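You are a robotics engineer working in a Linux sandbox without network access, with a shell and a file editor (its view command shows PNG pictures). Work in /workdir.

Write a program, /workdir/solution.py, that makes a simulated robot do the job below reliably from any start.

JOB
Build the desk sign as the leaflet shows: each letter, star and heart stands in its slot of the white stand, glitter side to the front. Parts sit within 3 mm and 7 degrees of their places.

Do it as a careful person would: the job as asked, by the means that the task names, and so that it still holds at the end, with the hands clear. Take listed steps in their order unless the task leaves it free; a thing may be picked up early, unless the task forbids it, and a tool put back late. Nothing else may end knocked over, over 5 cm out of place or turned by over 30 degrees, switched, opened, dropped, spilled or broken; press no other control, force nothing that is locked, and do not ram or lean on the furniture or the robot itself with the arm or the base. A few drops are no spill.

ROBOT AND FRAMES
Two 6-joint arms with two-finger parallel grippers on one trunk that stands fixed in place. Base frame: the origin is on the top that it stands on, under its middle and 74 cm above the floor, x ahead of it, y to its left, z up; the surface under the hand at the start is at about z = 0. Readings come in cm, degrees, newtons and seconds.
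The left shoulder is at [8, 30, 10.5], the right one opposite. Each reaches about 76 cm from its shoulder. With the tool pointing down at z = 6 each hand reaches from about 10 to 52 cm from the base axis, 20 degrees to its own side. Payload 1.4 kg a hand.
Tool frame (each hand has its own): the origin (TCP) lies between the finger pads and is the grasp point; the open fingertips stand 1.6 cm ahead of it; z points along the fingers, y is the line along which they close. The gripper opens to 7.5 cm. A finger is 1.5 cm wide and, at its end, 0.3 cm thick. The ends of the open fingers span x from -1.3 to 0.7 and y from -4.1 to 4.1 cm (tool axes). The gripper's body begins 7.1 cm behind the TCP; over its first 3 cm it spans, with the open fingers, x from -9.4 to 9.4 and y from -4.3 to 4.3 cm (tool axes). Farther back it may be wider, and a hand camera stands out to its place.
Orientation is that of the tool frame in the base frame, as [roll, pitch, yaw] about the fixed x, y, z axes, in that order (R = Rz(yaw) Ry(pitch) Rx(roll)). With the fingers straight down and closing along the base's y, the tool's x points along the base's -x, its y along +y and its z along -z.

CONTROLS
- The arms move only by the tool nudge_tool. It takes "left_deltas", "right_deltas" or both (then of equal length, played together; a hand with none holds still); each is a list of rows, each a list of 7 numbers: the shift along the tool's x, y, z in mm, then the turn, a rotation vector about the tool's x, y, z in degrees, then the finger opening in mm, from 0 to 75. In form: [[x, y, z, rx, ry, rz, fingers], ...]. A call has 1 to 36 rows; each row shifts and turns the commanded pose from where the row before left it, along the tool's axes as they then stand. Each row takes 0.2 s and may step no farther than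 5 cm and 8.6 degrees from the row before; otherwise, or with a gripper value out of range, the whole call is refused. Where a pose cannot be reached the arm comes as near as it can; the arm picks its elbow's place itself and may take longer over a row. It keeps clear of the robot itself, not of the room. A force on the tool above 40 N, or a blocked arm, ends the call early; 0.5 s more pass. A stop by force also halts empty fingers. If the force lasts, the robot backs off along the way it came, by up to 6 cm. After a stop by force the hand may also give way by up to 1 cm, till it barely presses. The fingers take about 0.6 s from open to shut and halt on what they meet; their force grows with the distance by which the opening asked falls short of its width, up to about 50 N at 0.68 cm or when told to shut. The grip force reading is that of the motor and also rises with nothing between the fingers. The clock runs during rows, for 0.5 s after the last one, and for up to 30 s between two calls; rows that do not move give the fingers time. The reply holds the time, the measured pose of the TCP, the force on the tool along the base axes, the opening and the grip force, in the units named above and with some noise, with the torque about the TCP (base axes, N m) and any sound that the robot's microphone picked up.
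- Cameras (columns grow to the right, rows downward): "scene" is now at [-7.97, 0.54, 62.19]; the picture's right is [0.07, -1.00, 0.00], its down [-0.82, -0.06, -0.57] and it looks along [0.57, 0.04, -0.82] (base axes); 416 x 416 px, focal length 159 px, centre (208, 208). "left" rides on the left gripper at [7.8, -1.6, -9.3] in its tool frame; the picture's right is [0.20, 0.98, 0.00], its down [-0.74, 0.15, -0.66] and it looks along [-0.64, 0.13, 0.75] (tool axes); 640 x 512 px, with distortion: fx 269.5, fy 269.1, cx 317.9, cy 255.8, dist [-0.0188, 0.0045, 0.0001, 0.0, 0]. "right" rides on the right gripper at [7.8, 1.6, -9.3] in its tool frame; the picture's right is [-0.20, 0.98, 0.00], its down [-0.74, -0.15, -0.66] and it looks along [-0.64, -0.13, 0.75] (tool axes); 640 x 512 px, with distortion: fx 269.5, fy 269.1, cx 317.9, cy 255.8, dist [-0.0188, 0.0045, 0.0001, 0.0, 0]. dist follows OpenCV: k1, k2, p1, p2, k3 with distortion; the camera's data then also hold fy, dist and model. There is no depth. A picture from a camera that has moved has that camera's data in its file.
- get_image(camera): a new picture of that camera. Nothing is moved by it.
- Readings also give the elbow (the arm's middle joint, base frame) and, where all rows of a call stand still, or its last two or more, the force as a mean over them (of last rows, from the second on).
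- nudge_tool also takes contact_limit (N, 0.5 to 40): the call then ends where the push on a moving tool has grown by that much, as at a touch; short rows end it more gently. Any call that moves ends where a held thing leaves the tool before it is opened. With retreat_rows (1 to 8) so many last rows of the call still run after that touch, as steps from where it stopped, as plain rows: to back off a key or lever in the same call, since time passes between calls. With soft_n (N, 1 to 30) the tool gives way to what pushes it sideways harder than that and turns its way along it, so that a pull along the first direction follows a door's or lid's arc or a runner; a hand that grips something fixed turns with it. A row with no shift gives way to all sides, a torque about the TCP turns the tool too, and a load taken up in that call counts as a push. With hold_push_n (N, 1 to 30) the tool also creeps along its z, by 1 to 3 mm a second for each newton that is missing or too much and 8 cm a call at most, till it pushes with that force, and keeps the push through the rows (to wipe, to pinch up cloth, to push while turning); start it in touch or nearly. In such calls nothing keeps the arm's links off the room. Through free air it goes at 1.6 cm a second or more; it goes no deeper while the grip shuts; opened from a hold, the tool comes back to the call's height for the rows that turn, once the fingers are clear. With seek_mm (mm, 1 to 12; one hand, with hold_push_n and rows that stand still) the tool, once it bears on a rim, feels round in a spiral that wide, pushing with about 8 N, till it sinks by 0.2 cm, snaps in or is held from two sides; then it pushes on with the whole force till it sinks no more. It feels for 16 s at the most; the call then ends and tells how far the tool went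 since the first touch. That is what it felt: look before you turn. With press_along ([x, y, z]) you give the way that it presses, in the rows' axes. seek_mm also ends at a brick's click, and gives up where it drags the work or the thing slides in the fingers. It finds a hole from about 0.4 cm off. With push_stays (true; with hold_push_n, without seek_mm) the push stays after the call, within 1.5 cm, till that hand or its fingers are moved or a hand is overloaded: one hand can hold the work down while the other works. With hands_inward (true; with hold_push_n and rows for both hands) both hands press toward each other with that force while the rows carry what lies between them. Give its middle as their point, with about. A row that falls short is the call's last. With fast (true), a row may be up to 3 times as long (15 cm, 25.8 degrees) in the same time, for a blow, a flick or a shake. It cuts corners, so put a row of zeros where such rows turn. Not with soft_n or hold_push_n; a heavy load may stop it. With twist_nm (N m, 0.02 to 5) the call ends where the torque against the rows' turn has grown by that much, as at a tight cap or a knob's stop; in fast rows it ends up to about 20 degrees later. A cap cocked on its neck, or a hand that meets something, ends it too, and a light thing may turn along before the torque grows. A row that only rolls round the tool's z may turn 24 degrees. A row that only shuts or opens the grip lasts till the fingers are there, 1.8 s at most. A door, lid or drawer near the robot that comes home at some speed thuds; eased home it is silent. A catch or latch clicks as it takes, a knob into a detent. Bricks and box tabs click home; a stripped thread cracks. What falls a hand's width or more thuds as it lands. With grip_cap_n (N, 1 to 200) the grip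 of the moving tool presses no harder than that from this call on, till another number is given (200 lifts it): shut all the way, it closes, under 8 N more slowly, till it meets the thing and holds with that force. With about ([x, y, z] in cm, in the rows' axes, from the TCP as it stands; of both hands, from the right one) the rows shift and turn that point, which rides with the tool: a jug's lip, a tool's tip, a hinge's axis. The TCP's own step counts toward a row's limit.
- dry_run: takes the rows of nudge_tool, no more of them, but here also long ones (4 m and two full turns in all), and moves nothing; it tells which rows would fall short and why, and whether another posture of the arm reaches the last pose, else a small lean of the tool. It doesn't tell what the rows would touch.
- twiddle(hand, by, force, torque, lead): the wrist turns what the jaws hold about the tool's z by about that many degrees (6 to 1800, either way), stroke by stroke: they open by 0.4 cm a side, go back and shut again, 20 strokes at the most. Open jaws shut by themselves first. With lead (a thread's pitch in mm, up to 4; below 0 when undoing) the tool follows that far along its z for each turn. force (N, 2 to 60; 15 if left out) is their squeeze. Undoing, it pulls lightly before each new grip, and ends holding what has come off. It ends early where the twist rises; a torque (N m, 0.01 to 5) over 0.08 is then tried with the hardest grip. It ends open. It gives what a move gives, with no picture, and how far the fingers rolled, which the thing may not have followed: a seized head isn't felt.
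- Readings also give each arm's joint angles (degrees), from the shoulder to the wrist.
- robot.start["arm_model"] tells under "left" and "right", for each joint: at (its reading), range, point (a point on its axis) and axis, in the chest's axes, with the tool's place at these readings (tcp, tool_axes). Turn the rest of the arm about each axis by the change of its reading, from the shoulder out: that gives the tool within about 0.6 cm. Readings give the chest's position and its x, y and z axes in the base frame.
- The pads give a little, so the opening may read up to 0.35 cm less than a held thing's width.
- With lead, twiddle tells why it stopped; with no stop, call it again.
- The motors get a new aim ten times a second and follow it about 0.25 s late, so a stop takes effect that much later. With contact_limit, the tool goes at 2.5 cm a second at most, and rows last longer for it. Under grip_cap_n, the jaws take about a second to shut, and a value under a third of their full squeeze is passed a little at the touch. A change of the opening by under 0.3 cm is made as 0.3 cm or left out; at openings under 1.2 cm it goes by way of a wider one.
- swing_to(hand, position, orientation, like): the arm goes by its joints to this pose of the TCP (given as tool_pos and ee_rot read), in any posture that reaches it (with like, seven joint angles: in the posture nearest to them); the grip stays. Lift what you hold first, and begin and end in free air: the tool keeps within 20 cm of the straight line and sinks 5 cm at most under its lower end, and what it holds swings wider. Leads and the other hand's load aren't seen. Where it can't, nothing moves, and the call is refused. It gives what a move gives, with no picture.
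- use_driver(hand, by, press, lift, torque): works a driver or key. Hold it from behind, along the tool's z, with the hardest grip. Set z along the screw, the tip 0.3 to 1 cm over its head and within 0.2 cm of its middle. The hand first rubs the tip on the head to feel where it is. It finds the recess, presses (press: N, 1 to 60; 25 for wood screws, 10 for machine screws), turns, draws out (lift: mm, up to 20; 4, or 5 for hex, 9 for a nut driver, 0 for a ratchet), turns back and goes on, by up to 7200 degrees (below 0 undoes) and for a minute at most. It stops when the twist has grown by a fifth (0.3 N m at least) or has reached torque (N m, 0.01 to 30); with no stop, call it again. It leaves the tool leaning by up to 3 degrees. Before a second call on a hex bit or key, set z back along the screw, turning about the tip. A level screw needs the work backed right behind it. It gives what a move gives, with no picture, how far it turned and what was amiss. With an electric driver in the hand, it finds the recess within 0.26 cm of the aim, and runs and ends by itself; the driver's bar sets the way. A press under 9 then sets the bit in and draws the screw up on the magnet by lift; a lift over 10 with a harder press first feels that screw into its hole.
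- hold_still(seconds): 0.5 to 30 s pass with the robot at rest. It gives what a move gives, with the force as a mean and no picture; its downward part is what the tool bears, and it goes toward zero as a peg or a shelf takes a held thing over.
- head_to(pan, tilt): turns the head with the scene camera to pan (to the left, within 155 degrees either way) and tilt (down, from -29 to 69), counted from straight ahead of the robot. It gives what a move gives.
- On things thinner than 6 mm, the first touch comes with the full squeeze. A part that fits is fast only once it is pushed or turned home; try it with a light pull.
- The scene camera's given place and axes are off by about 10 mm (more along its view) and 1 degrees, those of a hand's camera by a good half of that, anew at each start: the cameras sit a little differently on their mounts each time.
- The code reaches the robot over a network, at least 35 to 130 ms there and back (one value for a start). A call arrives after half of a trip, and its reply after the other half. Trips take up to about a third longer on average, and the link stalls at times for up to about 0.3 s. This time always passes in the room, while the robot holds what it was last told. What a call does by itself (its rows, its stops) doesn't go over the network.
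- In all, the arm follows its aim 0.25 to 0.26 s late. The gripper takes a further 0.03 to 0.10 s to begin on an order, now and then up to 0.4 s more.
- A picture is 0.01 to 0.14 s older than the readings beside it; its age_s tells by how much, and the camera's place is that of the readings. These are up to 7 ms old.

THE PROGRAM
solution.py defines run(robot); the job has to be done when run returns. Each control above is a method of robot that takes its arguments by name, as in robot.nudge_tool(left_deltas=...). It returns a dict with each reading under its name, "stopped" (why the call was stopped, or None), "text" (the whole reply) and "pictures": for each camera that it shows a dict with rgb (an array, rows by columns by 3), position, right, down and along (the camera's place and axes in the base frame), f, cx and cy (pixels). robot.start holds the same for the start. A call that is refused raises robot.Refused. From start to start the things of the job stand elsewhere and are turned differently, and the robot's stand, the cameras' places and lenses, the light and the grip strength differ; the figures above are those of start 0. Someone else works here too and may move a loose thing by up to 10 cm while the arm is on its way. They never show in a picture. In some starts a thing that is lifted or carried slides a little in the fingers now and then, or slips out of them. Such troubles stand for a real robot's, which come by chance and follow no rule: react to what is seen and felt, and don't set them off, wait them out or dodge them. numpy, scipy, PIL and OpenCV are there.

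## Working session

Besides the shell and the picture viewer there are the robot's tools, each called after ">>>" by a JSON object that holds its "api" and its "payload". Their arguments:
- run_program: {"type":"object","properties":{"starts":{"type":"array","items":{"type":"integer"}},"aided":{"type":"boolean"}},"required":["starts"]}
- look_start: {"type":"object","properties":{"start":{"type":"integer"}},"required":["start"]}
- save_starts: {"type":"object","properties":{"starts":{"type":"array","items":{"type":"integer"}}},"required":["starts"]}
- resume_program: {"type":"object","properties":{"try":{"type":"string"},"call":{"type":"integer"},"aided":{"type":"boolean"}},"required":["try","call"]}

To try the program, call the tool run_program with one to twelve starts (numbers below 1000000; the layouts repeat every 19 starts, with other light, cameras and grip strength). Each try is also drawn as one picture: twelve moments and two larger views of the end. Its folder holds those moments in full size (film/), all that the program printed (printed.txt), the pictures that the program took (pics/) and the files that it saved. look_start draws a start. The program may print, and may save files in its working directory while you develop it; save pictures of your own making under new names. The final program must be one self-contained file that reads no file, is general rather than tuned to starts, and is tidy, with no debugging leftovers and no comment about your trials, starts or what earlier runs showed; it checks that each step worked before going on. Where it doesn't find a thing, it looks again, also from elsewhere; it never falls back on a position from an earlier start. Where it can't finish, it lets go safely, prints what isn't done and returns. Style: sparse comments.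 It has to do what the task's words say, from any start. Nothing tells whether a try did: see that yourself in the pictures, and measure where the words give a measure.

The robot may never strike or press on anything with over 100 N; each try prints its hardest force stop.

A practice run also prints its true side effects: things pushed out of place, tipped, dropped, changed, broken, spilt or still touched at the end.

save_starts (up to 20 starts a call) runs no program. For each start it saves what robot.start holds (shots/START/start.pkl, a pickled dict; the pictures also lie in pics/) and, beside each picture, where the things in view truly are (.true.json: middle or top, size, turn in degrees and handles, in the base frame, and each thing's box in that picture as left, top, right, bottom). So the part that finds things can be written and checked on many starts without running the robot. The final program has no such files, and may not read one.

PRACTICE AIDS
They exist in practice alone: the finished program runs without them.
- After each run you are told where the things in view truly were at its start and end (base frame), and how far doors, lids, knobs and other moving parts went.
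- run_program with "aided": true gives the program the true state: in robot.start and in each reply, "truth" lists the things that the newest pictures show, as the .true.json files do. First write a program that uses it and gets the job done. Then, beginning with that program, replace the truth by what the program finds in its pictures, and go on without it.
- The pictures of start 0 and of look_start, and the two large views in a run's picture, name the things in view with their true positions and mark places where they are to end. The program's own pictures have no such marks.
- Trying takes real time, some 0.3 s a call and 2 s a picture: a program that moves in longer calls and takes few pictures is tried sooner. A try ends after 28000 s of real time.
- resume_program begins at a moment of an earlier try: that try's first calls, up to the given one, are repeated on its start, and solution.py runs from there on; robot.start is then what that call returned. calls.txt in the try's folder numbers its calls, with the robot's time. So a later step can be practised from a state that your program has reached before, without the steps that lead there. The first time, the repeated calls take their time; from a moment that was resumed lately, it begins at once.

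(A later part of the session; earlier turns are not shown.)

```bash
cd /workdir; cat src/e_hand.py src/f_world.py
```

```text
# ---------------------------------------------------------------- the arms

class Trouble(Exception):
    """A step did not work, and things have to be looked at anew."""


def read_pose(reply, hand):
    return pose(reply[hand + "_tool_pos"], Rotation.from_euler("xyz", reply[hand + "_ee_rot"], degrees=True).as_matrix())


class Hand:
    ROW = np.array([0.1, 0.1, 0.1, DEG, DEG, DEG])
    FRICTION = np.array([0.2, 0.3, 0.45, 0.5, 0.45, 0.33]) * DEG

    def __init__(self, robot, model, name):
        self.robot, self.name = robot, name
        self.part, self.unsure, self.lags = None, False, []
        self.kinematics, self.gripper = Kinematics(robot.start, name), Gripper(name)
        self.command = read_pose(robot.start, name)
        self.opening = self.width = min(robot.start[name + "_width"], 7.5)
        self.mount = inv(self.command) @ View(robot.start["pictures"][name]).read
        self.joints = Joints(model, self.kinematics, self.commanded())
        self.tool = Link(model, self.joints, pose(), spread(0.15, 0.3))
        self.camera = Link(model, self.tool, self.mount, spread((0.45, 0.45, 0.7), 0.45))

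    def commanded(self):
        return self.kinematics.solve(self.command)[0]

    def note(self, read):
        self.joints.read = self.kinematics.solve(read)[0]

    def solve(self, T):
        """The angles to read when the tool is truly at T, and how far they stay from their limits."""
        q, spare = self.kinematics.solve(inv(self.joints.mount()) @ T @ inv(self.tool.T))
        q = q - self.joints.offsets()
        return q, min(spare + 4 * DEG, self.kinematics.solve(self.kinematics.forward(q))[1])

    def forward(self, q):
        return self.joints.mount() @ self.kinematics.forward(q + self.joints.offsets()) @ self.tool.T

    def skeleton(self, q):
        """The tool's true pose, and spheres along the upper arm (4), the forearm and the wrist."""
        T, points, _ = self.kinematics.chain(q + self.joints.offsets())
        mount = self.joints.mount()
        _, shoulder, elbow, knuckle, wrist, _ = apply(mount, points)
        S = np.vstack([np.c_[np.linspace(shoulder, elbow, 6)[2:], (4, 4, 4.5, 5.5)],
                       np.c_[np.linspace(elbow, knuckle, 6)[1:], (7, 5.5, 5, 4.5, 4.5)], np.r_[wrist, 4.2]])
        return mount @ T @ self.tool.T, S

    def pieces(self):
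        """Convex pieces that hold the hand and the arm, in the base frame."""
        T, S = self.skeleton(self.joints.read)
        S = np.vstack([np.r_[self.kinematics.base - (0, 0, 6), 4.5], S])
        arm = [np.vstack([corners(s[:3], 0.8 * s[3]) for s in pair]) for pair in zip(S, S[1:])]
        return [apply(T, P) for P in self.gripper.pieces(max(self.width, 0))], [*arm, apply(T, self.gripper.boom())]

    def play(self, path, opening=None, **options):
        """Runs through the postures, one a row. Tells why the motion was stopped, if it was."""
        self.opening = self.opening if opening is None else opening
        stopped = None
        path = [q for a, b in zip([self.commanded(), *path], path) for q in self.line(a, b, 4.5)]
        for first in range(0, len(path), 36):
            rows, chunk = [], path[first:first + 36]
            travel = np.abs(np.diff([self.commanded(), *chunk], axis=0)).sum(0)
            for q in chunk:
                row = np.round(step_of(inv(self.command) @ self.kinematics.forward(q)) / self.ROW, 1)
                self.command = self.command @ step(row * self.ROW)
                rows.append([*map(float, row), round(10.0 * self.opening, 1)])
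            self.reply = self.robot.nudge_tool(**{self.name + "_deltas": rows}, **options)
            read, stopped = read_pose(self.reply, self.name), self.reply["stopped"]
            self.note(read)
            self.joints.fade(travel)
            self.width = self.reply[self.name + "_width"]
            if stopped:
                self.take_stock()
                break
        return stopped

    def take_stock(self):
        """After a stop the commanded pose is unknown, so it is set to where the hand stands."""
        at = {key: self.reply[f"{self.name}_{key}"] for key in ("tool_pos", "ee_rot", "joint angles")}
        self.command = read_pose(self.reply, self.name)
        with contextlib.suppress(self.robot.Refused):
            self.reply = self.robot.swing_to(hand=self.name, position=at["tool_pos"], orientation=at["ee_rot"],
                                             like=at["joint angles"])
            self.note(read_pose(self.reply, self.name))

    def line(self, a, b, pace):
        """Postures from a to b with at most pace cm between them at the tool."""
        shift = step_of(inv(self.kinematics.forward(a)) @ self.kinematics.forward(b))
        angle = max(np.linalg.norm(shift[3:]), np.abs(b - a).max())
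        rows = max(np.linalg.norm(shift[:3]) / pace, 15 * angle / pace, angle / (7.5 * DEG))
        return list(np.linspace(a, b, int(rows) + 2)[1:])

    def move(self, path, opening=None):
        stopped = self.play([*path, path[-1]], opening)
        if stopped:
            raise Trouble(f"the {self.name} hand was stopped: {stopped}")

    def set_fingers(self, opening):
        self.move([self.commanded()] * 3, opening)

    def rise(self, height, pace=0.5):
        return [self.kinematics.solve(lifted(self.command, h))[0]
                for h in np.linspace(0, height, int(np.ceil(abs(height) / pace)) + 1)[1:]]

    def approach(self, q, height=1.2):
        """A way into a posture that is the same each time, so that friction and play are too."""
        T = self.kinematics.forward(q)
        high, low = (self.kinematics.solve(lifted(T, h))[0] for h in (height, height / 2))
        _, points, axes = self.kinematics.chain(q)
        swing, tilt = (np.cross(axes[k], T[:3, 3] - points[k]) for k in (0, 4))
        aside = np.array([1, 0, 0, 0, np.clip(-swing @ tilt / (tilt @ tilt), -1.8, 1.8), 1.5]) * DEG
        path = self.line(self.commanded(), high + aside, 0.6)
        path += [high + aside, *np.linspace(high + aside, low, 4)[1:], *np.linspace(low, q, 5)[1:]]
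        return path, -self.FRICTION * np.clip((q - high - aside) / (0.5 * DEG), -1, 1)


# ---------------------------------------------------------------- the scene

SIGN = ("red star", "V", "O", "T", "E", "blue star", "U", "S", "A", "heart")  # in the order of STAND_SLOTS
STEPS = (("V", "O", "T", "E"), ("red star", "blue star"), ("U", "S", "A"), ("heart",))
ABOUT_FACE = planar(0, 0, 0, np.pi)
ANY_PART = ((0, 0, 2.9), (2.25, THICKNESS / 2, 2.9))
PLAY_IN_SLOT = spread((0.06, 0.06, 0.01), (0.3, 0.3, 1.5))


class Thing(Link):
    """A body with boxes (centre, half size) to keep clear of."""

    def __init__(self, model, name, solid, boxes, slots=()):
        super().__init__(model, None, pose(), np.zeros(6))
        self.name, self.solid, self.boxes = name, solid, boxes
        self.found, self.astray, self.hint = False, False, pose()
        self.spots = [Spot(self, pose((x, y, z - SLOT_DEPTH))) for x, y, z in slots]

    def present(self):
        return self.found and getattr(self.parent, "found", True)


class Spot:
    """A slot; its pose is that of a part seated in it."""

    def __init__(self, thing, T):
        self.thing, self.T, self.part, self.unseen = thing, T, None, False

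    def seat(self, flipped):
        return self.T @ ABOUT_FACE if flipped else self.T

    def pose(self, flipped=False):
        return self.thing.pose() @ self.seat(flipped)


class Part(Thing):
    def __init__(self, model, name):
        solid = make_part(name)
        low, high = solid.edges[:, 0].min(0), solid.edges[:, 0].max(0)
        super().__init__(model, name, solid, [((low + high) / 2, (high - low) / 2)])
        self.spot, self.flipped = None, False

    def enter(self, spot, flipped, sigma=PLAY_IN_SLOT):
        self.leave()
        self.spot, spot.part, self.flipped, self.found = spot, self, flipped, True
        self.place(spot.thing, spot.seat(flipped), sigma)

    def leave(self):
        if self.spot:
            self.spot.part = None
        self.spot = None


def missing(support):
    return support.due > 12 and support.share < 0.4


class World:
    def __init__(self, robot):
        self.robot, self.model = robot, Model()
        model = self.model
        self.hands = [Hand(robot, model, name) for name in HANDS]
        self.head = Link(model, None, pose(), np.zeros(6))
        self.head_camera = Link(model, self.head, pose(), spread((0.8, 0.8, 1.3), 0.8))
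        w, d, h = np.array(STAND_SIZE) / 2
        beyond = [((0, 38, 10), (25, 19.5, 18)), ((0, 60, 50), (100, 20, 60)), ((81, 0, 50), (20, 100, 60))]
        self.board = Thing(model, "board", make_board(), beyond)
        self.stand = Thing(model, "stand", make_stand(), [((0, d / 2, h), (w, d / 2, h)),
                                                          ((0, -d / 2, STEP_TOP / 2), (w, d / 2, STEP_TOP / 2))], STAND_SLOTS)
        half = np.array(HOLDER_SIZE) / 2
        self.holders = [Thing(model, "holder", make_holder(), [(half * (0, 0, 1), half)], HOLDER_SLOTS) for _ in range(2)]
        self.parts = {name: Part(model, name) for name in SIGN}
        self.carriers = [self.stand, *self.holders]
        self.things = [*self.carriers, self.board, *self.parts.values()]
        self.spots = [spot for thing in self.things for spot in thing.spots]
        for spot in self.spots:
            spot.unseen = spot.thing is not self.stand
        for hand in self.hands:
            self.calibrate(hand, View(robot.start["pictures"][hand.name]))

    def calibrate(self, hand, view):
        """Finds how the camera sits on its hand from the open fingers."""
        edges = {hand.tool: hand.gripper.outline(hand.width)}
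        saved = self.model.save()
        guess = self.model.lock(view, hand.camera, edges)
        if self.model.fit(view, hand.camera, lambda: edges, guess)[hand.tool].share > 0.7:
            return True
        self.model.restore(saved)
        return False

    def picture(self, eye):
        """A new picture from a hand, or from the head if eye is None."""
        name = eye.name if eye else "scene"
        view = View(self.robot.get_image(camera=name)["pictures"][name])
        if eye:
            eye.note(view.read @ inv(eye.mount))
        else:
            self.head.T = view.read
        view.eye, view.camera = eye, eye.camera if eye else self.head_camera
        return view

    def mask(self, view, unseen=True):
        view.T, view.blocked = view.camera.pose(), np.zeros_like(view.blocked)
        back = inv(view.T)
        for hand in self.hands:
            fingers, arm = hand.pieces()
            block(view, [apply(back, P) for P in (fingers if hand is view.eye else fingers + arm)], 3)
        block(view, [apply(back @ spot.pose(), corners((0, 0, 3.5), (2.1, 0.7, 2.3)))
                     for spot in self.spots if spot.unseen and spot.thing.found and unseen], 1)

    def edges(self, view, skipped=(), border=3):
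        self.mask(view)
        things, back = [thing for thing in self.things if thing.present()], inv(view.T)
        found = view.edges([(thing.solid, back @ thing.pose()) for thing in things], border)
        return {thing: e for thing, e in zip(things, found) if len(e[0]) > 2 and thing not in skipped}

    def groups(self, edges):
        """Joins the edges of seated parts to those of the thing that they stand in; the richest come first."""
        groups = {}
        for thing, (P, D, contrast) in edges.items():
            head, T = (thing.parent, thing.T) if getattr(thing, "spot", None) else (thing, pose())
            groups.setdefault(head, []).append((apply(T, P), D @ T[:3, :3].T, contrast))
        groups = {head: [np.vstack(e) for e in zip(*members)] for head, members in groups.items()}
        return dict(sorted(((h, e) for h, e in groups.items() if len(e[0]) > 15), key=lambda g: -len(g[1][0])))

    def take_in(self, view):
        """Brings the model up to date with a picture. Things that aren't where they were due are left out."""
        model, saved, skipped = self.model, self.model.save(), {}
        guess = model.lock(view, view.camera, self.groups(self.edges(view, border=-10)))
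        for _ in range(3):
            model.restore(saved)
            supports = model.fit(view, view.camera, lambda: self.edges(view, skipped), guess)
            gone = {thing: support for thing, support in supports.items() if missing(support)}
            if not gone:
                break
            skipped.update(gone)
        else:
            model.restore(saved)
        view.T = view.camera.pose()
        view.supports = collections.defaultdict(lambda: Support(0, 0), {**supports, **skipped})
        return view

    def see(self, eye):
        view = self.take_in(self.picture(eye))
        for thing in self.carriers:
            thing.astray |= missing(view.supports[thing])
        return view

    def guess(self, view, thing):
        """Where the colours of a picture best suit the board, the stand or a holder."""
        self.mask(view)
        maps = materials(view)

        def beyond(other, size):
            P = apply(inv(other.pose()), np.dstack([GROUND, GROUND[..., 0] * 0]))
            return (np.abs(P[..., :2]) - np.divide(size, 2)).max(2)
        if thing is self.board:
            mat = from_above(view, maps[MAT], BOARD_TOP)
            return best_rectangle(3 * mat, 1 - mat, BOARD_SIZE, True)
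        allowed = beyond(self.board, BOARD_SIZE) < 3
        for other in self.carriers:
            if other.found and not other.astray and other is not thing:
                allowed &= beyond(other, STAND_SIZE[:2] if other is self.stand else HOLDER_SIZE[:2]) > 3
        if any(spot.part for spot in thing.spots):
            allowed &= beyond(thing, (0, 0)) < 18
        if thing is self.stand:
            stone = from_above(view, maps[STONE], 4.5)
            return best_rectangle(stone, 1 - stone, (33, 11.5), allowed)
        return best_rectangle(from_above(view, maps[WOOD], 2), from_above(view, maps[MAT], 2), (20, 14), allowed)

    def find(self, view, thing, least):
        """Looks for a thing where it is due, then all over the picture, till that share of its edges is found."""
        def borne_out(support):
            return support.due > 12 and support.share > least
        model, saved, trials = self.model, self.model.save(), []
        if not (thing.found and borne_out(self.take_in(view).supports[thing])):
            model.restore(saved)
            was_found, thing.found = thing.found, False
            T = self.guess(self.take_in(view), thing)
            thing.found = True
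            sigma = spread((1.5, 1.5, 0.1), (0.7, 0.7, 4)) if thing is self.stand else spread((1.5, 1.5, 0), (0, 0, 3))
            for turned in [T] if thing is self.board else [T, T @ ABOUT_FACE]:
                model.restore(saved)
                thing.place(None, turned, sigma)
                support = self.take_in(view).supports[thing]
                trials.append((support.share + self.darkness(view, thing), support, model.save()))
            _, support, best = max(trials, key=lambda trial: trial[0])
            if not borne_out(support):
                model.restore(saved)
                thing.found, thing.astray, thing.hint = was_found, True, T
                return False
            model.restore(best)
        thing.astray, thing.hint = False, thing.pose()
        return True

    def darkness(self, view, thing):
        """Slots look dark, whether filled or not."""
        if not thing.spots:
            return 0
        P = np.vstack([apply(spot.pose(), [(x, 0, SLOT_DEPTH) for x in (-0.6, 0, 0.6)]) for spot in thing.spots])
        P = apply(inv(view.T), P)
        u = view.pixels(P)
        seen = pick(view.draw([(thing.solid, inv(view.T) @ thing.pose())])[1], u) * (P[:, 2] - 0.8) < 1
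        return 1 - pick(view.tones[..., 0], u[seen]).mean() / 150 if seen.any() else 0

    def misfits(self, view, spot, parts):
        """How badly each part, facing either way, would explain the picture at a slot: one table, or none if hidden."""
        self.mask(view, unseen=False)
        back, costs = inv(view.T), np.zeros((len(parts), 2))
        u = view.pixels(apply(back @ spot.pose(), corners((0, 0, 3.6), (2.4, 0.8, 2.4))))
        if not view.inside(u).all():
            return []
        zone = cv2.fillConvexPoly(np.zeros_like(view.blocked), cv2.convexHull(np.int32(u)), 1)
        if view.blocked[zone > 0].mean() > 0.2:
            return []
        rows, columns = np.nonzero(zone & (view.blocked == 0))
        light = np.percentile(view.tones[rows, columns, 0], 90)
        dark = np.clip(1.5 - 2 * view.tones[..., 0] / light, 0, 1)
        usual = COLOURS @ TONES
        usual = usual[:, 1:] / (15 + usual[:, :1])
        odd = np.minimum(np.linalg.norm(view.hues[:, :, None] - usual[SIDE:].astype(np.float32), axis=3) / 0.5, 1)
        table = np.dstack([dark] * SIDE + [1 - dark[..., None] * (1 - 0.8 * odd)])
        table[..., SIDE] *= 0.6
        for (k, part), flipped in itertools.product(enumerate(parts), (0, 1)):
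            labels = view.draw([(part.solid, back @ spot.pose(flipped))])[0][rows, columns]
            costs[k, flipped] = min(table[rows + i, columns + j, labels].mean() for i in (-1, 0, 1) for j in (-1, 0, 1))
        return [costs]
```

```bash
cd /workdir; cat src/g_plan.py src/h_job.py
```

```text
# ---------------------------------------------------------------- planning

REST = np.array([0, -40, 112, 45, 0, 0]) * DEG
LEAN_COSTS = {20: 0, 25: 0.03, 15: 0.05, 30: 0.1, 10: 0.15, 35: 0.2, 5: 0.3, 40: 0.35, 0: 0.45, -5: 0.6, -10: 0.7,
              -20: 0.9, -30: 1.2}
GRIP_HEIGHT = 3.7
CRUISE = 12.5  # clears the finished sign


def grasp(side, lean):
    """The tool's pose on a part; its camera looks along the part's x for side 0, the other way for 1."""
    T = tool_at((0, 0, 0), side * np.pi, lean * DEG)
    return pose((0, 0, GRIP_HEIGHT) - T[:3, :3] @ (-0.4, 0, 0.25)) @ T


class Space:
    """What a hand has to keep clear of just now."""

    def __init__(self, world, hand, width=None, ignored=(), alone=False):
        self.hand = hand
        boxes = [(pose((0, 0, BOARD_TOP - 5)), (200, 200, 5)), (pose((0, 0, 30)), (3.5, 3.5, 40))]
        boxes += [(thing.pose() @ pose(centre), half) for thing in world.things
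                  if thing.found and thing is not hand.part and thing not in ignored for centre, half in thing.boxes]
        boxes += [(spot.pose() @ pose(ANY_PART[0]), ANY_PART[1]) for spot in world.spots if spot.unseen and spot.thing.found]
        self.back, self.halves = np.array([inv(T) for T, _ in boxes]), np.array([half for _, half in boxes])
        self.own = hand.gripper.spheres(round(max(hand.width, hand.opening) if width is None else width, 1))
        if hand.part and hand.part not in ignored:
            centre, half = hand.part.boxes[0]
            grid = np.array(list(itertools.product(np.linspace(-1, 1, 5), (-1, 1), np.linspace(-1, 1, 6))))
            self.own = np.vstack([self.own, np.c_[apply(hand.part.T, centre + grid * half), np.zeros(len(grid))]])
        other, = (h for h in world.hands if h is not hand)
        T, arm = other.skeleton(REST if alone else other.joints.read)
        S = other.gripper.spheres(round(other.width, 1))
        self.others = np.vstack([arm, moved_spheres(T, np.vstack([S[:25], S[25::7] + (0, 0, 0, 0.8)]))])
        self.others[:, 3] += 1
        self.feet = np.array([(*h.kinematics.base, 6.5) for h in world.hands])

    def box_gaps(self, P):
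        d = np.abs(P @ self.back[:, :3, :3].transpose(0, 2, 1) + self.back[:, None, :3, 3]) - self.halves[:, None]
        return (np.linalg.norm(np.maximum(d, 0), axis=2) + np.minimum(d.max(2), 0)).min(0)

    def gap(self, q):
        T, arm = self.hand.skeleton(q)
        own = moved_spheres(T, self.own)
        S = np.vstack([own, arm])
        return min((self.box_gaps(S[:, :3]) - S[:, 3]).min(), sphere_gap(S, self.others),
                   sphere_gap(own, np.vstack([self.feet, arm[:3]])))

    def lowest(self, q):
        own = moved_spheres(self.hand.forward(q), self.own)
        return (own[:, 2] - own[:, 3]).min()

    def sees(self, camera, target):
        P = np.linspace(camera, target, 25)
        P = P[np.linalg.norm(P - target, axis=1) > 3.5]
        return self.box_gaps(P).min() > 0.3 and sphere_gap(np.c_[P, np.zeros(len(P))], self.others) > -1

    def raised(self, q, height):
        """The posture with the fingertips that much higher, tilted only as far as need be."""
        k = self.hand.kinematics
        T, _, axes = k.chain(q)
        for tilt in range(0, 70, 4):
            higher, spare = k.solve(pose(T[:3, 3] + (0, 0, height), turn(-tilt * DEG * axes[1]) @ T[:3, :3]))
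            if spare > 3 * DEG:
                return higher
        return q

    def follow(self, postures):
        """Rows along straight legs in joint space, slow near things; None if they come too near."""
        ends = [(self.hand.forward(q)[:3, 3], self.gap(q)) for q in (postures[0], postures[-1])]
        path, gap = [], ends[0][1]
        for a, b in zip(postures, postures[1:]):
            fine, i = [a, *self.hand.line(a, b, 0.25)], 0
            while i < len(fine) - 1:
                i = min(i + int(np.clip(gap * 3, 2, 12)), len(fine) - 1)
                gap, at = self.gap(fine[i]), self.hand.forward(fine[i])[:3, 3]
                if gap < min(2, *(max(g - 0.25, 0.8 * g) - 0.1 + 0.12 * max(0, np.linalg.norm(at - p) - 4) for p, g in ends)):
                    return None
                if not self.hand.kinematics.reaches(fine[i]):
                    return None
                path.append(fine[i])
        return path

    def path(self, goal):
        start, rng = self.hand.commanded(), np.random.default_rng(0)
        heights = (0, 3, 6, 9, 13)
        ups = [{h: self.raised(q, h) if h else q for h in heights} for q in (start, goal)]
        far = np.linalg.norm((self.hand.forward(goal) - self.hand.forward(start))[:2, 3]) > 7
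        costs = [{h: h + 3 * far * max(0, CRUISE - self.lowest(q)) for h, q in up.items()} for up in ups]
        pairs = sorted(itertools.product(heights, heights), key=lambda pair: costs[0][pair[0]] + costs[1][pair[1]])
        span = self.hand.kinematics.span
        for attempt in range(400):
            h0, h1 = pairs[attempt % len(pairs)]
            out, down = [ups[0][h] for h in heights if h <= h0], [ups[1][h] for h in heights[::-1] if h <= h1]
            between = []
            if attempt >= len(pairs):
                share = rng.uniform(0, 1, 6) * (1, 0, 0, 0, 1, 1) + rng.uniform(0, 1) * np.array([0, 1, 1, 1, 0, 0])
                via = out[-1] + share * (down[0] - out[-1])
                via += (rng.normal(size=6) * (12, 10, 10, 12, 12, 12) - (0, 12, 0, 0, 0, 0)) * DEG
                between = [np.clip(via, span[:, 0] + 5 * DEG, span[:, 1] - 5 * DEG)]
            path = self.follow(out + between + down)
            if path:
                return path
        return None


def sphere_gap(A, B):
    squares = np.sum(A[:, :3] ** 2, 1)[:, None] + np.sum(B[:, :3] ** 2, 1) - 2 * A[:, :3] @ B[:, :3].T
    return (np.sqrt(np.maximum(squares, 0)) - A[:, 3:] - B[:, 3]).min()


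def viewpoints(world, hands, target, azimuth=None, elevation=45, distance=24):
    """Hands and paths that bring a camera to look at a point, the best first. Only the line of azimuth counts."""
    options = []
    for hand, a, e, d in itertools.product(hands, np.arange(0, 360, 15), (25, 35, 45, 55, 65), (16, 20, 24, 29, 35, 43)):
        ray = turn((0, 0, a * DEG)) @ (np.cos(e * DEG), 0, -np.sin(e * DEG))
        T = tool_at(target - d * ray, a * DEG, (74 - e) * DEG) @ pose(-hand.camera.T[:3, 3])
        q, spare = hand.solve(T)
        if spare > 5 * DEG:
            aside = 0 if azimuth is None else 3 * np.sin(a * DEG - azimuth) ** 2
            cost = aside + abs(e - elevation) / 25 + 3 * abs(np.log(d / distance)) + 0.1 * np.abs(q - hand.commanded()).sum()
            options.append((cost, hand, q, target - d * ray))
    for _, hand, q, camera in sorted(options, key=lambda option: option[0]):
        yield hand, q, camera


class Router:
    """Finds the grips, and the slots to regrip in, by which a part can get to its place."""

    def __init__(self, world, part, setbacks):
        self.world, self.part, self.setbacks = world, part, setbacks
        self.spaces = {hand: Space(world, hand, 2.2, [part], alone=True) for hand in world.hands}
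        self.goal = world.stand.spots[SIGN.index(part.name)]
        self.free = [spot for spot in world.spots if spot.thing.found and not spot.unseen and spot.part in (None, part)]
        self.grips = list(itertools.product(world.hands, (0, 1), LEAN_COSTS))
        self.costs = {}

    def cost_at(self, hand, T):
        q, spare = hand.solve(T)
        spare = min(spare, hand.solve(lifted(T, 3.2))[1], hand.solve(lifted(T, 5.4))[1] + 2 * DEG) / DEG if spare > 0 else 0
        gap = self.spaces[hand].gap(q) if spare > 3 else 0
        return 0.15 * max(0, 9 - spare) + 2 * max(0, 0.8 - gap) if gap > 0.25 else np.inf

    def cost(self, spot, flipped, grip):
        hand, side, lean = grip
        key = spot, hand, side ^ flipped, lean
        if key not in self.costs:
            self.costs[key] = self.cost_at(hand, spot.pose() @ grasp(side ^ flipped, lean))
        return self.costs[key]

    def onward(self, state, depth):
        """The cost of the best way on from a (spot, flipped) with that many moves at most, and its first grip."""
        if state == (self.goal, 0):
            return 0, None
        if (state, depth) not in self.costs:
            best = np.inf, None
            stops = [(self.goal, 0)] if depth == 1 else list(itertools.product(self.free, (0, 1)))
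            for grip in self.grips if depth else ():
                first = 1 + LEAN_COSTS[grip[2]] + self.cost(*state, grip) + self.setback(state, grip)
                for stop in stops if first < best[0] else ():
                    if stop != state and first + self.cost(*stop, grip) < best[0]:
                        total = first + self.cost(*stop, grip) + self.detour(stop) + self.onward(stop, depth - 1)[0]
                        best = min(best, (total, grip), key=lambda option: option[0])
            self.costs[state, depth] = best
        return self.costs[state, depth]

    def setback(self, state, grip):
        """Grips like those that have led to trouble are less welcome."""
        return sum(0.3 * np.exp(-abs(grip[2] - other[2]) / 10) for *where, other in self.setbacks
                   if where == [self.part, state] and other[:2] == grip[:2])

    def detour(self, stop):
        return 0.4 if stop[0].thing is self.world.stand and stop != (self.goal, 0) else 0

    def first_grip(self):
        for depth in (1, 2, 3):
            cost, grip = self.onward((self.part.spot, self.part.flipped), depth)
            if cost < depth + 1.2 or (grip and depth == 3):
                return grip
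        return None

    def next_stop(self, hand):
        """Where a hand should put the part that it holds."""
        options = []
        for stop in itertools.product(self.free, (0, 1)):
            cost = self.cost_at(hand, stop[0].pose(stop[1]) @ inv(self.part.T))
            if cost < np.inf:
                options.append((cost + self.detour(stop), stop))
        for depth in (0, 1, 2):
            ranked = [(cost + self.onward(stop, depth)[0], stop) for cost, stop in options]
            cost, stop = min(ranked, key=lambda option: option[0], default=(np.inf, None))
            if cost < np.inf and (cost < depth + 1.6 or depth == 2):
                return stop
        return None


# ---------------------------------------------------------------- the job

class Job:
    def __init__(self, robot):
        self.robot, self.world = robot, World(robot)
        self.hands, self.setbacks, self.current = self.world.hands, [], None

    def travel(self, hand, q, opening=None):
        width = None if opening is None else max(opening, hand.width)
        path = Space(self.world, hand, width).path(q)
        if not path:
            raise Trouble(f"no free path for the {hand.name} hand")
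        hand.move(path, opening)

    def rest(self, hand):
        if np.abs(hand.commanded() - REST).max() > 5 * DEG:
            self.travel(hand, REST)

    def make_room(self, hand):
        for other in self.hands:
            if other is not hand:
                self.rest(other)

    def withdraw(self):
        """Takes both hands straight up and out of the head camera's way."""
        for hand in sorted(self.hands, key=lambda h: h.part is not None):
            if not hand.part and hand.opening < 2.2:
                hand.set_fingers(2.2)
            space, start = Space(self.world, hand), hand.commanded()
            height = CRUISE + 2 - space.lowest(start)
            if height > 0:
                ups = [start, *(space.raised(start, h) for h in np.linspace(0, height, 6)[1:])]
                hand.move([q for a, b in zip(ups, ups[1:]) for q in hand.line(a, b, 0.8)])
            self.rest(hand)

    def aim(self, target, hands=None, floor=CRUISE - 3, **wishes):
        """Points a hand's camera at a place. Gives the hand, or None if neither can get there."""
        spaces = {hand: Space(self.world, hand, alone=hands is None) for hand in self.hands}
        for hand, q, camera in viewpoints(self.world, hands or [h for h in self.hands if not h.part], target, **wishes):
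            if spaces[hand].lowest(q) > floor and spaces[hand].gap(q) > 3 and spaces[hand].sees(camera, target):
                if hands is None:
                    self.make_room(hand)
                self.travel(hand, q)
                return hand
        return None

    def look_at(self, target, hands=None, **wishes):
        hand = self.aim(target, hands, **wishes)
        return hand and self.world.see(hand)

    def survey(self):
        """Finds the board, the stand and the holders, or checks that they are still in their places."""
        world = self.world
        self.withdraw()
        view = world.picture(None)
        if not world.board.found:
            world.find(view, world.board, 0.45)
        if not world.board.found:
            raise Trouble("the board was not found")
        for thing in world.carriers:
            thing.doubt(spread((0.3, 0.3, 0), (0, 0, 1)))
        supports = world.take_in(view).supports
        wanted = [thing for thing in world.carriers if thing.astray or supports[thing].share < 0.55]
        for thing in wanted:
            world.find(view, thing, 0.55)
        for thing in wanted:
            self.locate(thing)
        if any(spot.unseen for spot in world.spots):
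            self.identify()

    def locate(self, thing):
        """Looks for a thing with a hand's camera: where the head's camera hints at it, then all along the board."""
        world = self.world
        places = [thing.hint] * 2 + [world.board.pose() @ pose((x, 0, 0)) for x in (-28, 0, 28)]
        for place, (aside, elevation) in zip(places, itertools.cycle(((90, 50), (60, 60)))):
            hand = self.aim(apply(place, (0, 0, 3)), floor=CRUISE + 1, distance=35, elevation=elevation,
                            azimuth=yaw_of(place) + aside * DEG)
            if hand and world.find(world.picture(hand), thing, 0.7):
                return
        raise Trouble(f"the {thing.name} was not found")

    def identify(self):
        """Finds which part stands in which of the holders' slots, and which way it faces."""
        world = self.world
        spots = [spot for spot in world.spots if spot.unseen]
        parts = [part for part in world.parts.values() if not part.found]
        costs, doubtful = {spot: [] for spot in spots}, spots
        for aside, elevation, distance in ((90, 45, 29), (70, 35, 24), (110, 35, 24), (90, 45, 20), (60, 45, 29)):
            for holder in world.holders[::-1]:
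                centres = [spot.pose()[:3, 3] for spot in doubtful if spot.thing is holder]
                view = centres and self.look_at(np.mean(centres, 0) + (0, 0, 3), distance=distance, elevation=elevation,
                                                azimuth=yaw_of(holder.pose()) + aside * DEG)
                if holder.astray:
                    raise Trouble("a holder isn't where it was")
                for spot in holder.spots if view else ():
                    costs[spot] += world.misfits(view, spot, parts)
            table = np.array([np.mean(costs[spot] or [np.ones((len(parts), 2))], 0) for spot in spots])
            pairs = list(zip(*linear_sum_assignment(table.min(2))))
            doubtful = [spots[i] for i, k in pairs if table[i, k].min() > np.sort(table[i], None)[1] - 0.02]
            if not doubtful:
                break
        self.table = table
        if not all(costs.values()):
            raise Trouble("some slots could not be seen")
        for i, k in pairs:
            spots[i].unseen = False
            parts[k].enter(spots[i], int(table[i, k].argmin()))

    def come_over(self, hand, target, check, opening=None):
        """Goes to target(), after a look from a safe height."""
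        self.make_room(hand)
        space, q = Space(self.world, hand), hand.solve(target())[0]
        if space.lowest(q) < CRUISE - 1.5:
            self.travel(hand, space.raised(q, CRUISE - space.lowest(q)), opening)
            check()
        self.travel(hand, hand.solve(target())[0], opening)
        check()

    def settle(self, hand, target, point, tolerance, tries):
        """Brings the tool to target() until a point of it lies within tolerance of its place."""
        for attempt in range(tries):
            q, spare = hand.solve(target())
            if spare < 1 * DEG:
                raise Trouble(f"the {hand.name} hand can't reach")
            aim = q - (np.mean(hand.lags[-3:], 0) if hand.lags else hand.approach(q)[1])
            hand.move(hand.approach(aim)[0])
            hand.lags.append(hand.joints.read - aim)
            miss = inv(target()) @ hand.tool.pose()
            shift, across = target()[:3, :3] @ (apply(miss, point) - point), target()[:3, 1]
            shift = np.array([shift @ np.cross(across, (0, 0, 1)), shift @ across, shift[2]])
            if (np.abs(shift) < np.multiply(tolerance, 1 + attempt / 4)).all():
                return

    def pick(self, part, hand, side, lean):
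        world, grip, holder = self.world, grasp(side, lean), part.spot.thing

        def check():
            view = world.see(hand)
            if missing(view.supports[part]) or holder.astray:
                raise Trouble(f"the {part.name} isn't where it was")

        def above(height):
            return lifted(part.pose() @ grip, height)
        opening = next((w for w in (3.4, 2.8) if Space(world, hand, w, [part], True).gap(hand.solve(above(0))[0]) > 0.6), 2.2)
        self.come_over(hand, lambda: above(5), check, opening)
        hand.lags = []
        self.settle(hand, lambda: above(4.2), np.zeros(3), (0.25, 0.12, 0.6), 3)
        hand.move(hand.rise(above(0)[2, 3] - hand.tool.pose()[2, 3], 0.6))
        check()
        hand.set_fingers(0)
        if not 0.7 < hand.width < 1.5:
            raise Trouble(f"the {part.name} wasn't gripped")
        holder.doubt(spread((0.05, 0.05, 0), (0, 0, 0.3)))
        part.doubt(spread((0.03, 0.05, 0.01), (1.5, 0.5, 1.5)))
        part.hand_to(hand.tool)
        self.align(part)
        world.see(hand)
        part.leave()
        hand.part, hand.unsure = part, False
        hand.move(hand.rise(2.6, 0.3))
        holder.doubt(spread((0.08, 0.08, 0), (0, 0, 0.5)))
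        part.doubt(spread((0.02, 0.02, 0.02), (0.7, 0.4, 0.3)), (0, 0, GRIP_HEIGHT))
        self.check_grip(hand)

    def align(self, part):
        """A gripped part lies flat between the fingers."""
        normal = np.array([0, np.sign(part.T[1, 1]), 0])
        R = turn(np.cross(part.T[:3, 1], normal)) @ part.T[:3, :3]
        part.expect(pose(part.T[:3, 3] * (1, 0, 1), R), spread((10, 0.04, 10), (0.5, 100, 0.4)))

    def check_grip(self, hand):
        if hand.width < 0.6:
            raise Trouble(f"the {hand.part.name} was dropped")
        hand.part.doubt(spread((0.01, 0.005, 0.01), (0.1, 0.15, 0.05)), (0, 0, GRIP_HEIGHT))
        support = self.world.see(hand).supports[hand.part]
        hand.unsure |= support.due > 5 and support.share < 0.4

    def inspect(self, hand):
        """Has the other hand's camera see how a part sits in the fingers."""
        part, others = hand.part, [h for h in self.hands if h is not hand]
        part.doubt(spread((0.4, 0.02, 0.4), (0.5, 8, 0.5)), (0, 0, GRIP_HEIGHT))
        for aside in (0, 30, -30):
            view = self.look_at(apply(part.pose(), (0, 0, 1)), others, elevation=25, distance=20,
                                azimuth=yaw_of(part.pose()) + (90 + aside) * DEG)
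            if view and view.supports[part].due > 12 and view.supports[part].share > 0.55:
                break
        hand.unsure = False
        self.world.see(hand)
        self.make_room(hand)

    def place(self, hand, spot, flipped):
        world, part, bias = self.world, hand.part, np.zeros(3)

        def above(height):
            return lifted(spot.pose() @ pose(bias) @ inv(spot.T) @ spot.seat(flipped) @ inv(part.T), height)

        def check():
            spot.thing.doubt(spread((0.02, 0.02, 0.003), (0.01, 0.01, 0.06)))
            self.check_grip(hand)
            if spot.thing.astray:
                raise Trouble(f"the {spot.thing.name} isn't where it was")

        def foot():
            return (inv(spot.pose()) @ part.pose())[:3, 3]
        self.come_over(hand, lambda: above(SLOT_DEPTH + 2), check)
        hand.lags = []
        for attempt in range(8):
            if hand.unsure or attempt in (3, 6):
                self.inspect(hand)
                bias[:] = 0
                self.travel(hand, hand.solve(above(SLOT_DEPTH + 2))[0])
                check()
            self.settle(hand, lambda: above(SLOT_DEPTH + 0.5), part.T[:3, 3], (0.05, 0.05, 0.3), 4)
            hand.move(hand.rise(SLOT_DEPTH - 0.8 - foot()[2], 0.15))
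            bias[:2] -= 0.5 * np.clip(foot()[:2], -0.15, 0.15)
            for _ in range(2):
                if 0.2 < foot()[2] < SLOT_DEPTH - 0.17:
                    hand.move(hand.rise(-foot()[2] - 0.2, 0.2))
            if foot()[2] < 0.45:
                break
            hand.move(hand.rise(SLOT_DEPTH + 2 - foot()[2], 0.3))
            spot.thing.doubt(spread((0.08, 0.08, 0), (0, 0, 0.3)))
            part.doubt(spread((0.03, 0.02, 0.03), (0.4, 0.8, 0.1)), (0, 0, GRIP_HEIGHT))
            check()
        else:
            raise Trouble(f"the {part.name} didn't go into its slot")
        hand.set_fingers(2.2)
        hand.part = None
        part.enter(spot, flipped, spread((0.06, 0.06, 0.05), (0.7, 0.7, 2)))
        spot.thing.doubt(spread((0.08, 0.08, 0), (0, 0, 0.3)))
        space, start = Space(world, hand), hand.commanded()
        hand.move(hand.rise(2.5, 0.4) + hand.line(space.raised(start, 2.5), space.raised(start, 5), 0.6))
        if missing(world.see(hand).supports[part]):
            raise Trouble(f"the {part.name} isn't in its slot")

    def advance(self, parts):
        """Takes a part one move nearer to its place: the one in a hand, else the first that can be moved."""
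        for hand in self.hands:
            if hand.part:
                stop = Router(self.world, hand.part, self.setbacks).next_stop(hand)
                if not stop:
                    raise Trouble(f"no slot is in reach for the {hand.part.name}")
                return self.place(hand, *stop)
        for part in sorted(parts, key=lambda part: part is not self.current):
            grip = Router(self.world, part, self.setbacks).first_grip()
            if grip:
                self.setbacks.append((part, (part.spot, part.flipped), grip))
                self.current = part
                return self.pick(part, *grip)
        raise Trouble(f"no way was found to bring the {parts[0].name} to its slot")

    def is_done(self, part):
        return part.spot is self.world.stand.spots[SIGN.index(part.name)] and not part.flipped

    def build(self):
        world, troubles, fresh = self.world, 0, False
        while troubles < 6:
            try:
                if not fresh or any(thing.astray for thing in world.carriers):
                    self.survey()
                    fresh = True
                left = [[world.parts[name] for name in names if not self.is_done(world.parts[name])] for names in STEPS]
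                if not any(left):
                    return self.withdraw()
                self.advance(next(parts for parts in left if parts))
            except Trouble as trouble:
                print(f"Looking again: {trouble}.")
                troubles, fresh = troubles + 1, False
                for hand in self.hands:
                    if hand.part and hand.width < 0.6:
                        self.withdraw()
                        world.picture(None)
                        self.look_at(apply(world.stand.pose(), (0, 0, 3)), distance=35)
                        return


def run(robot):
    Job(robot).build()
```

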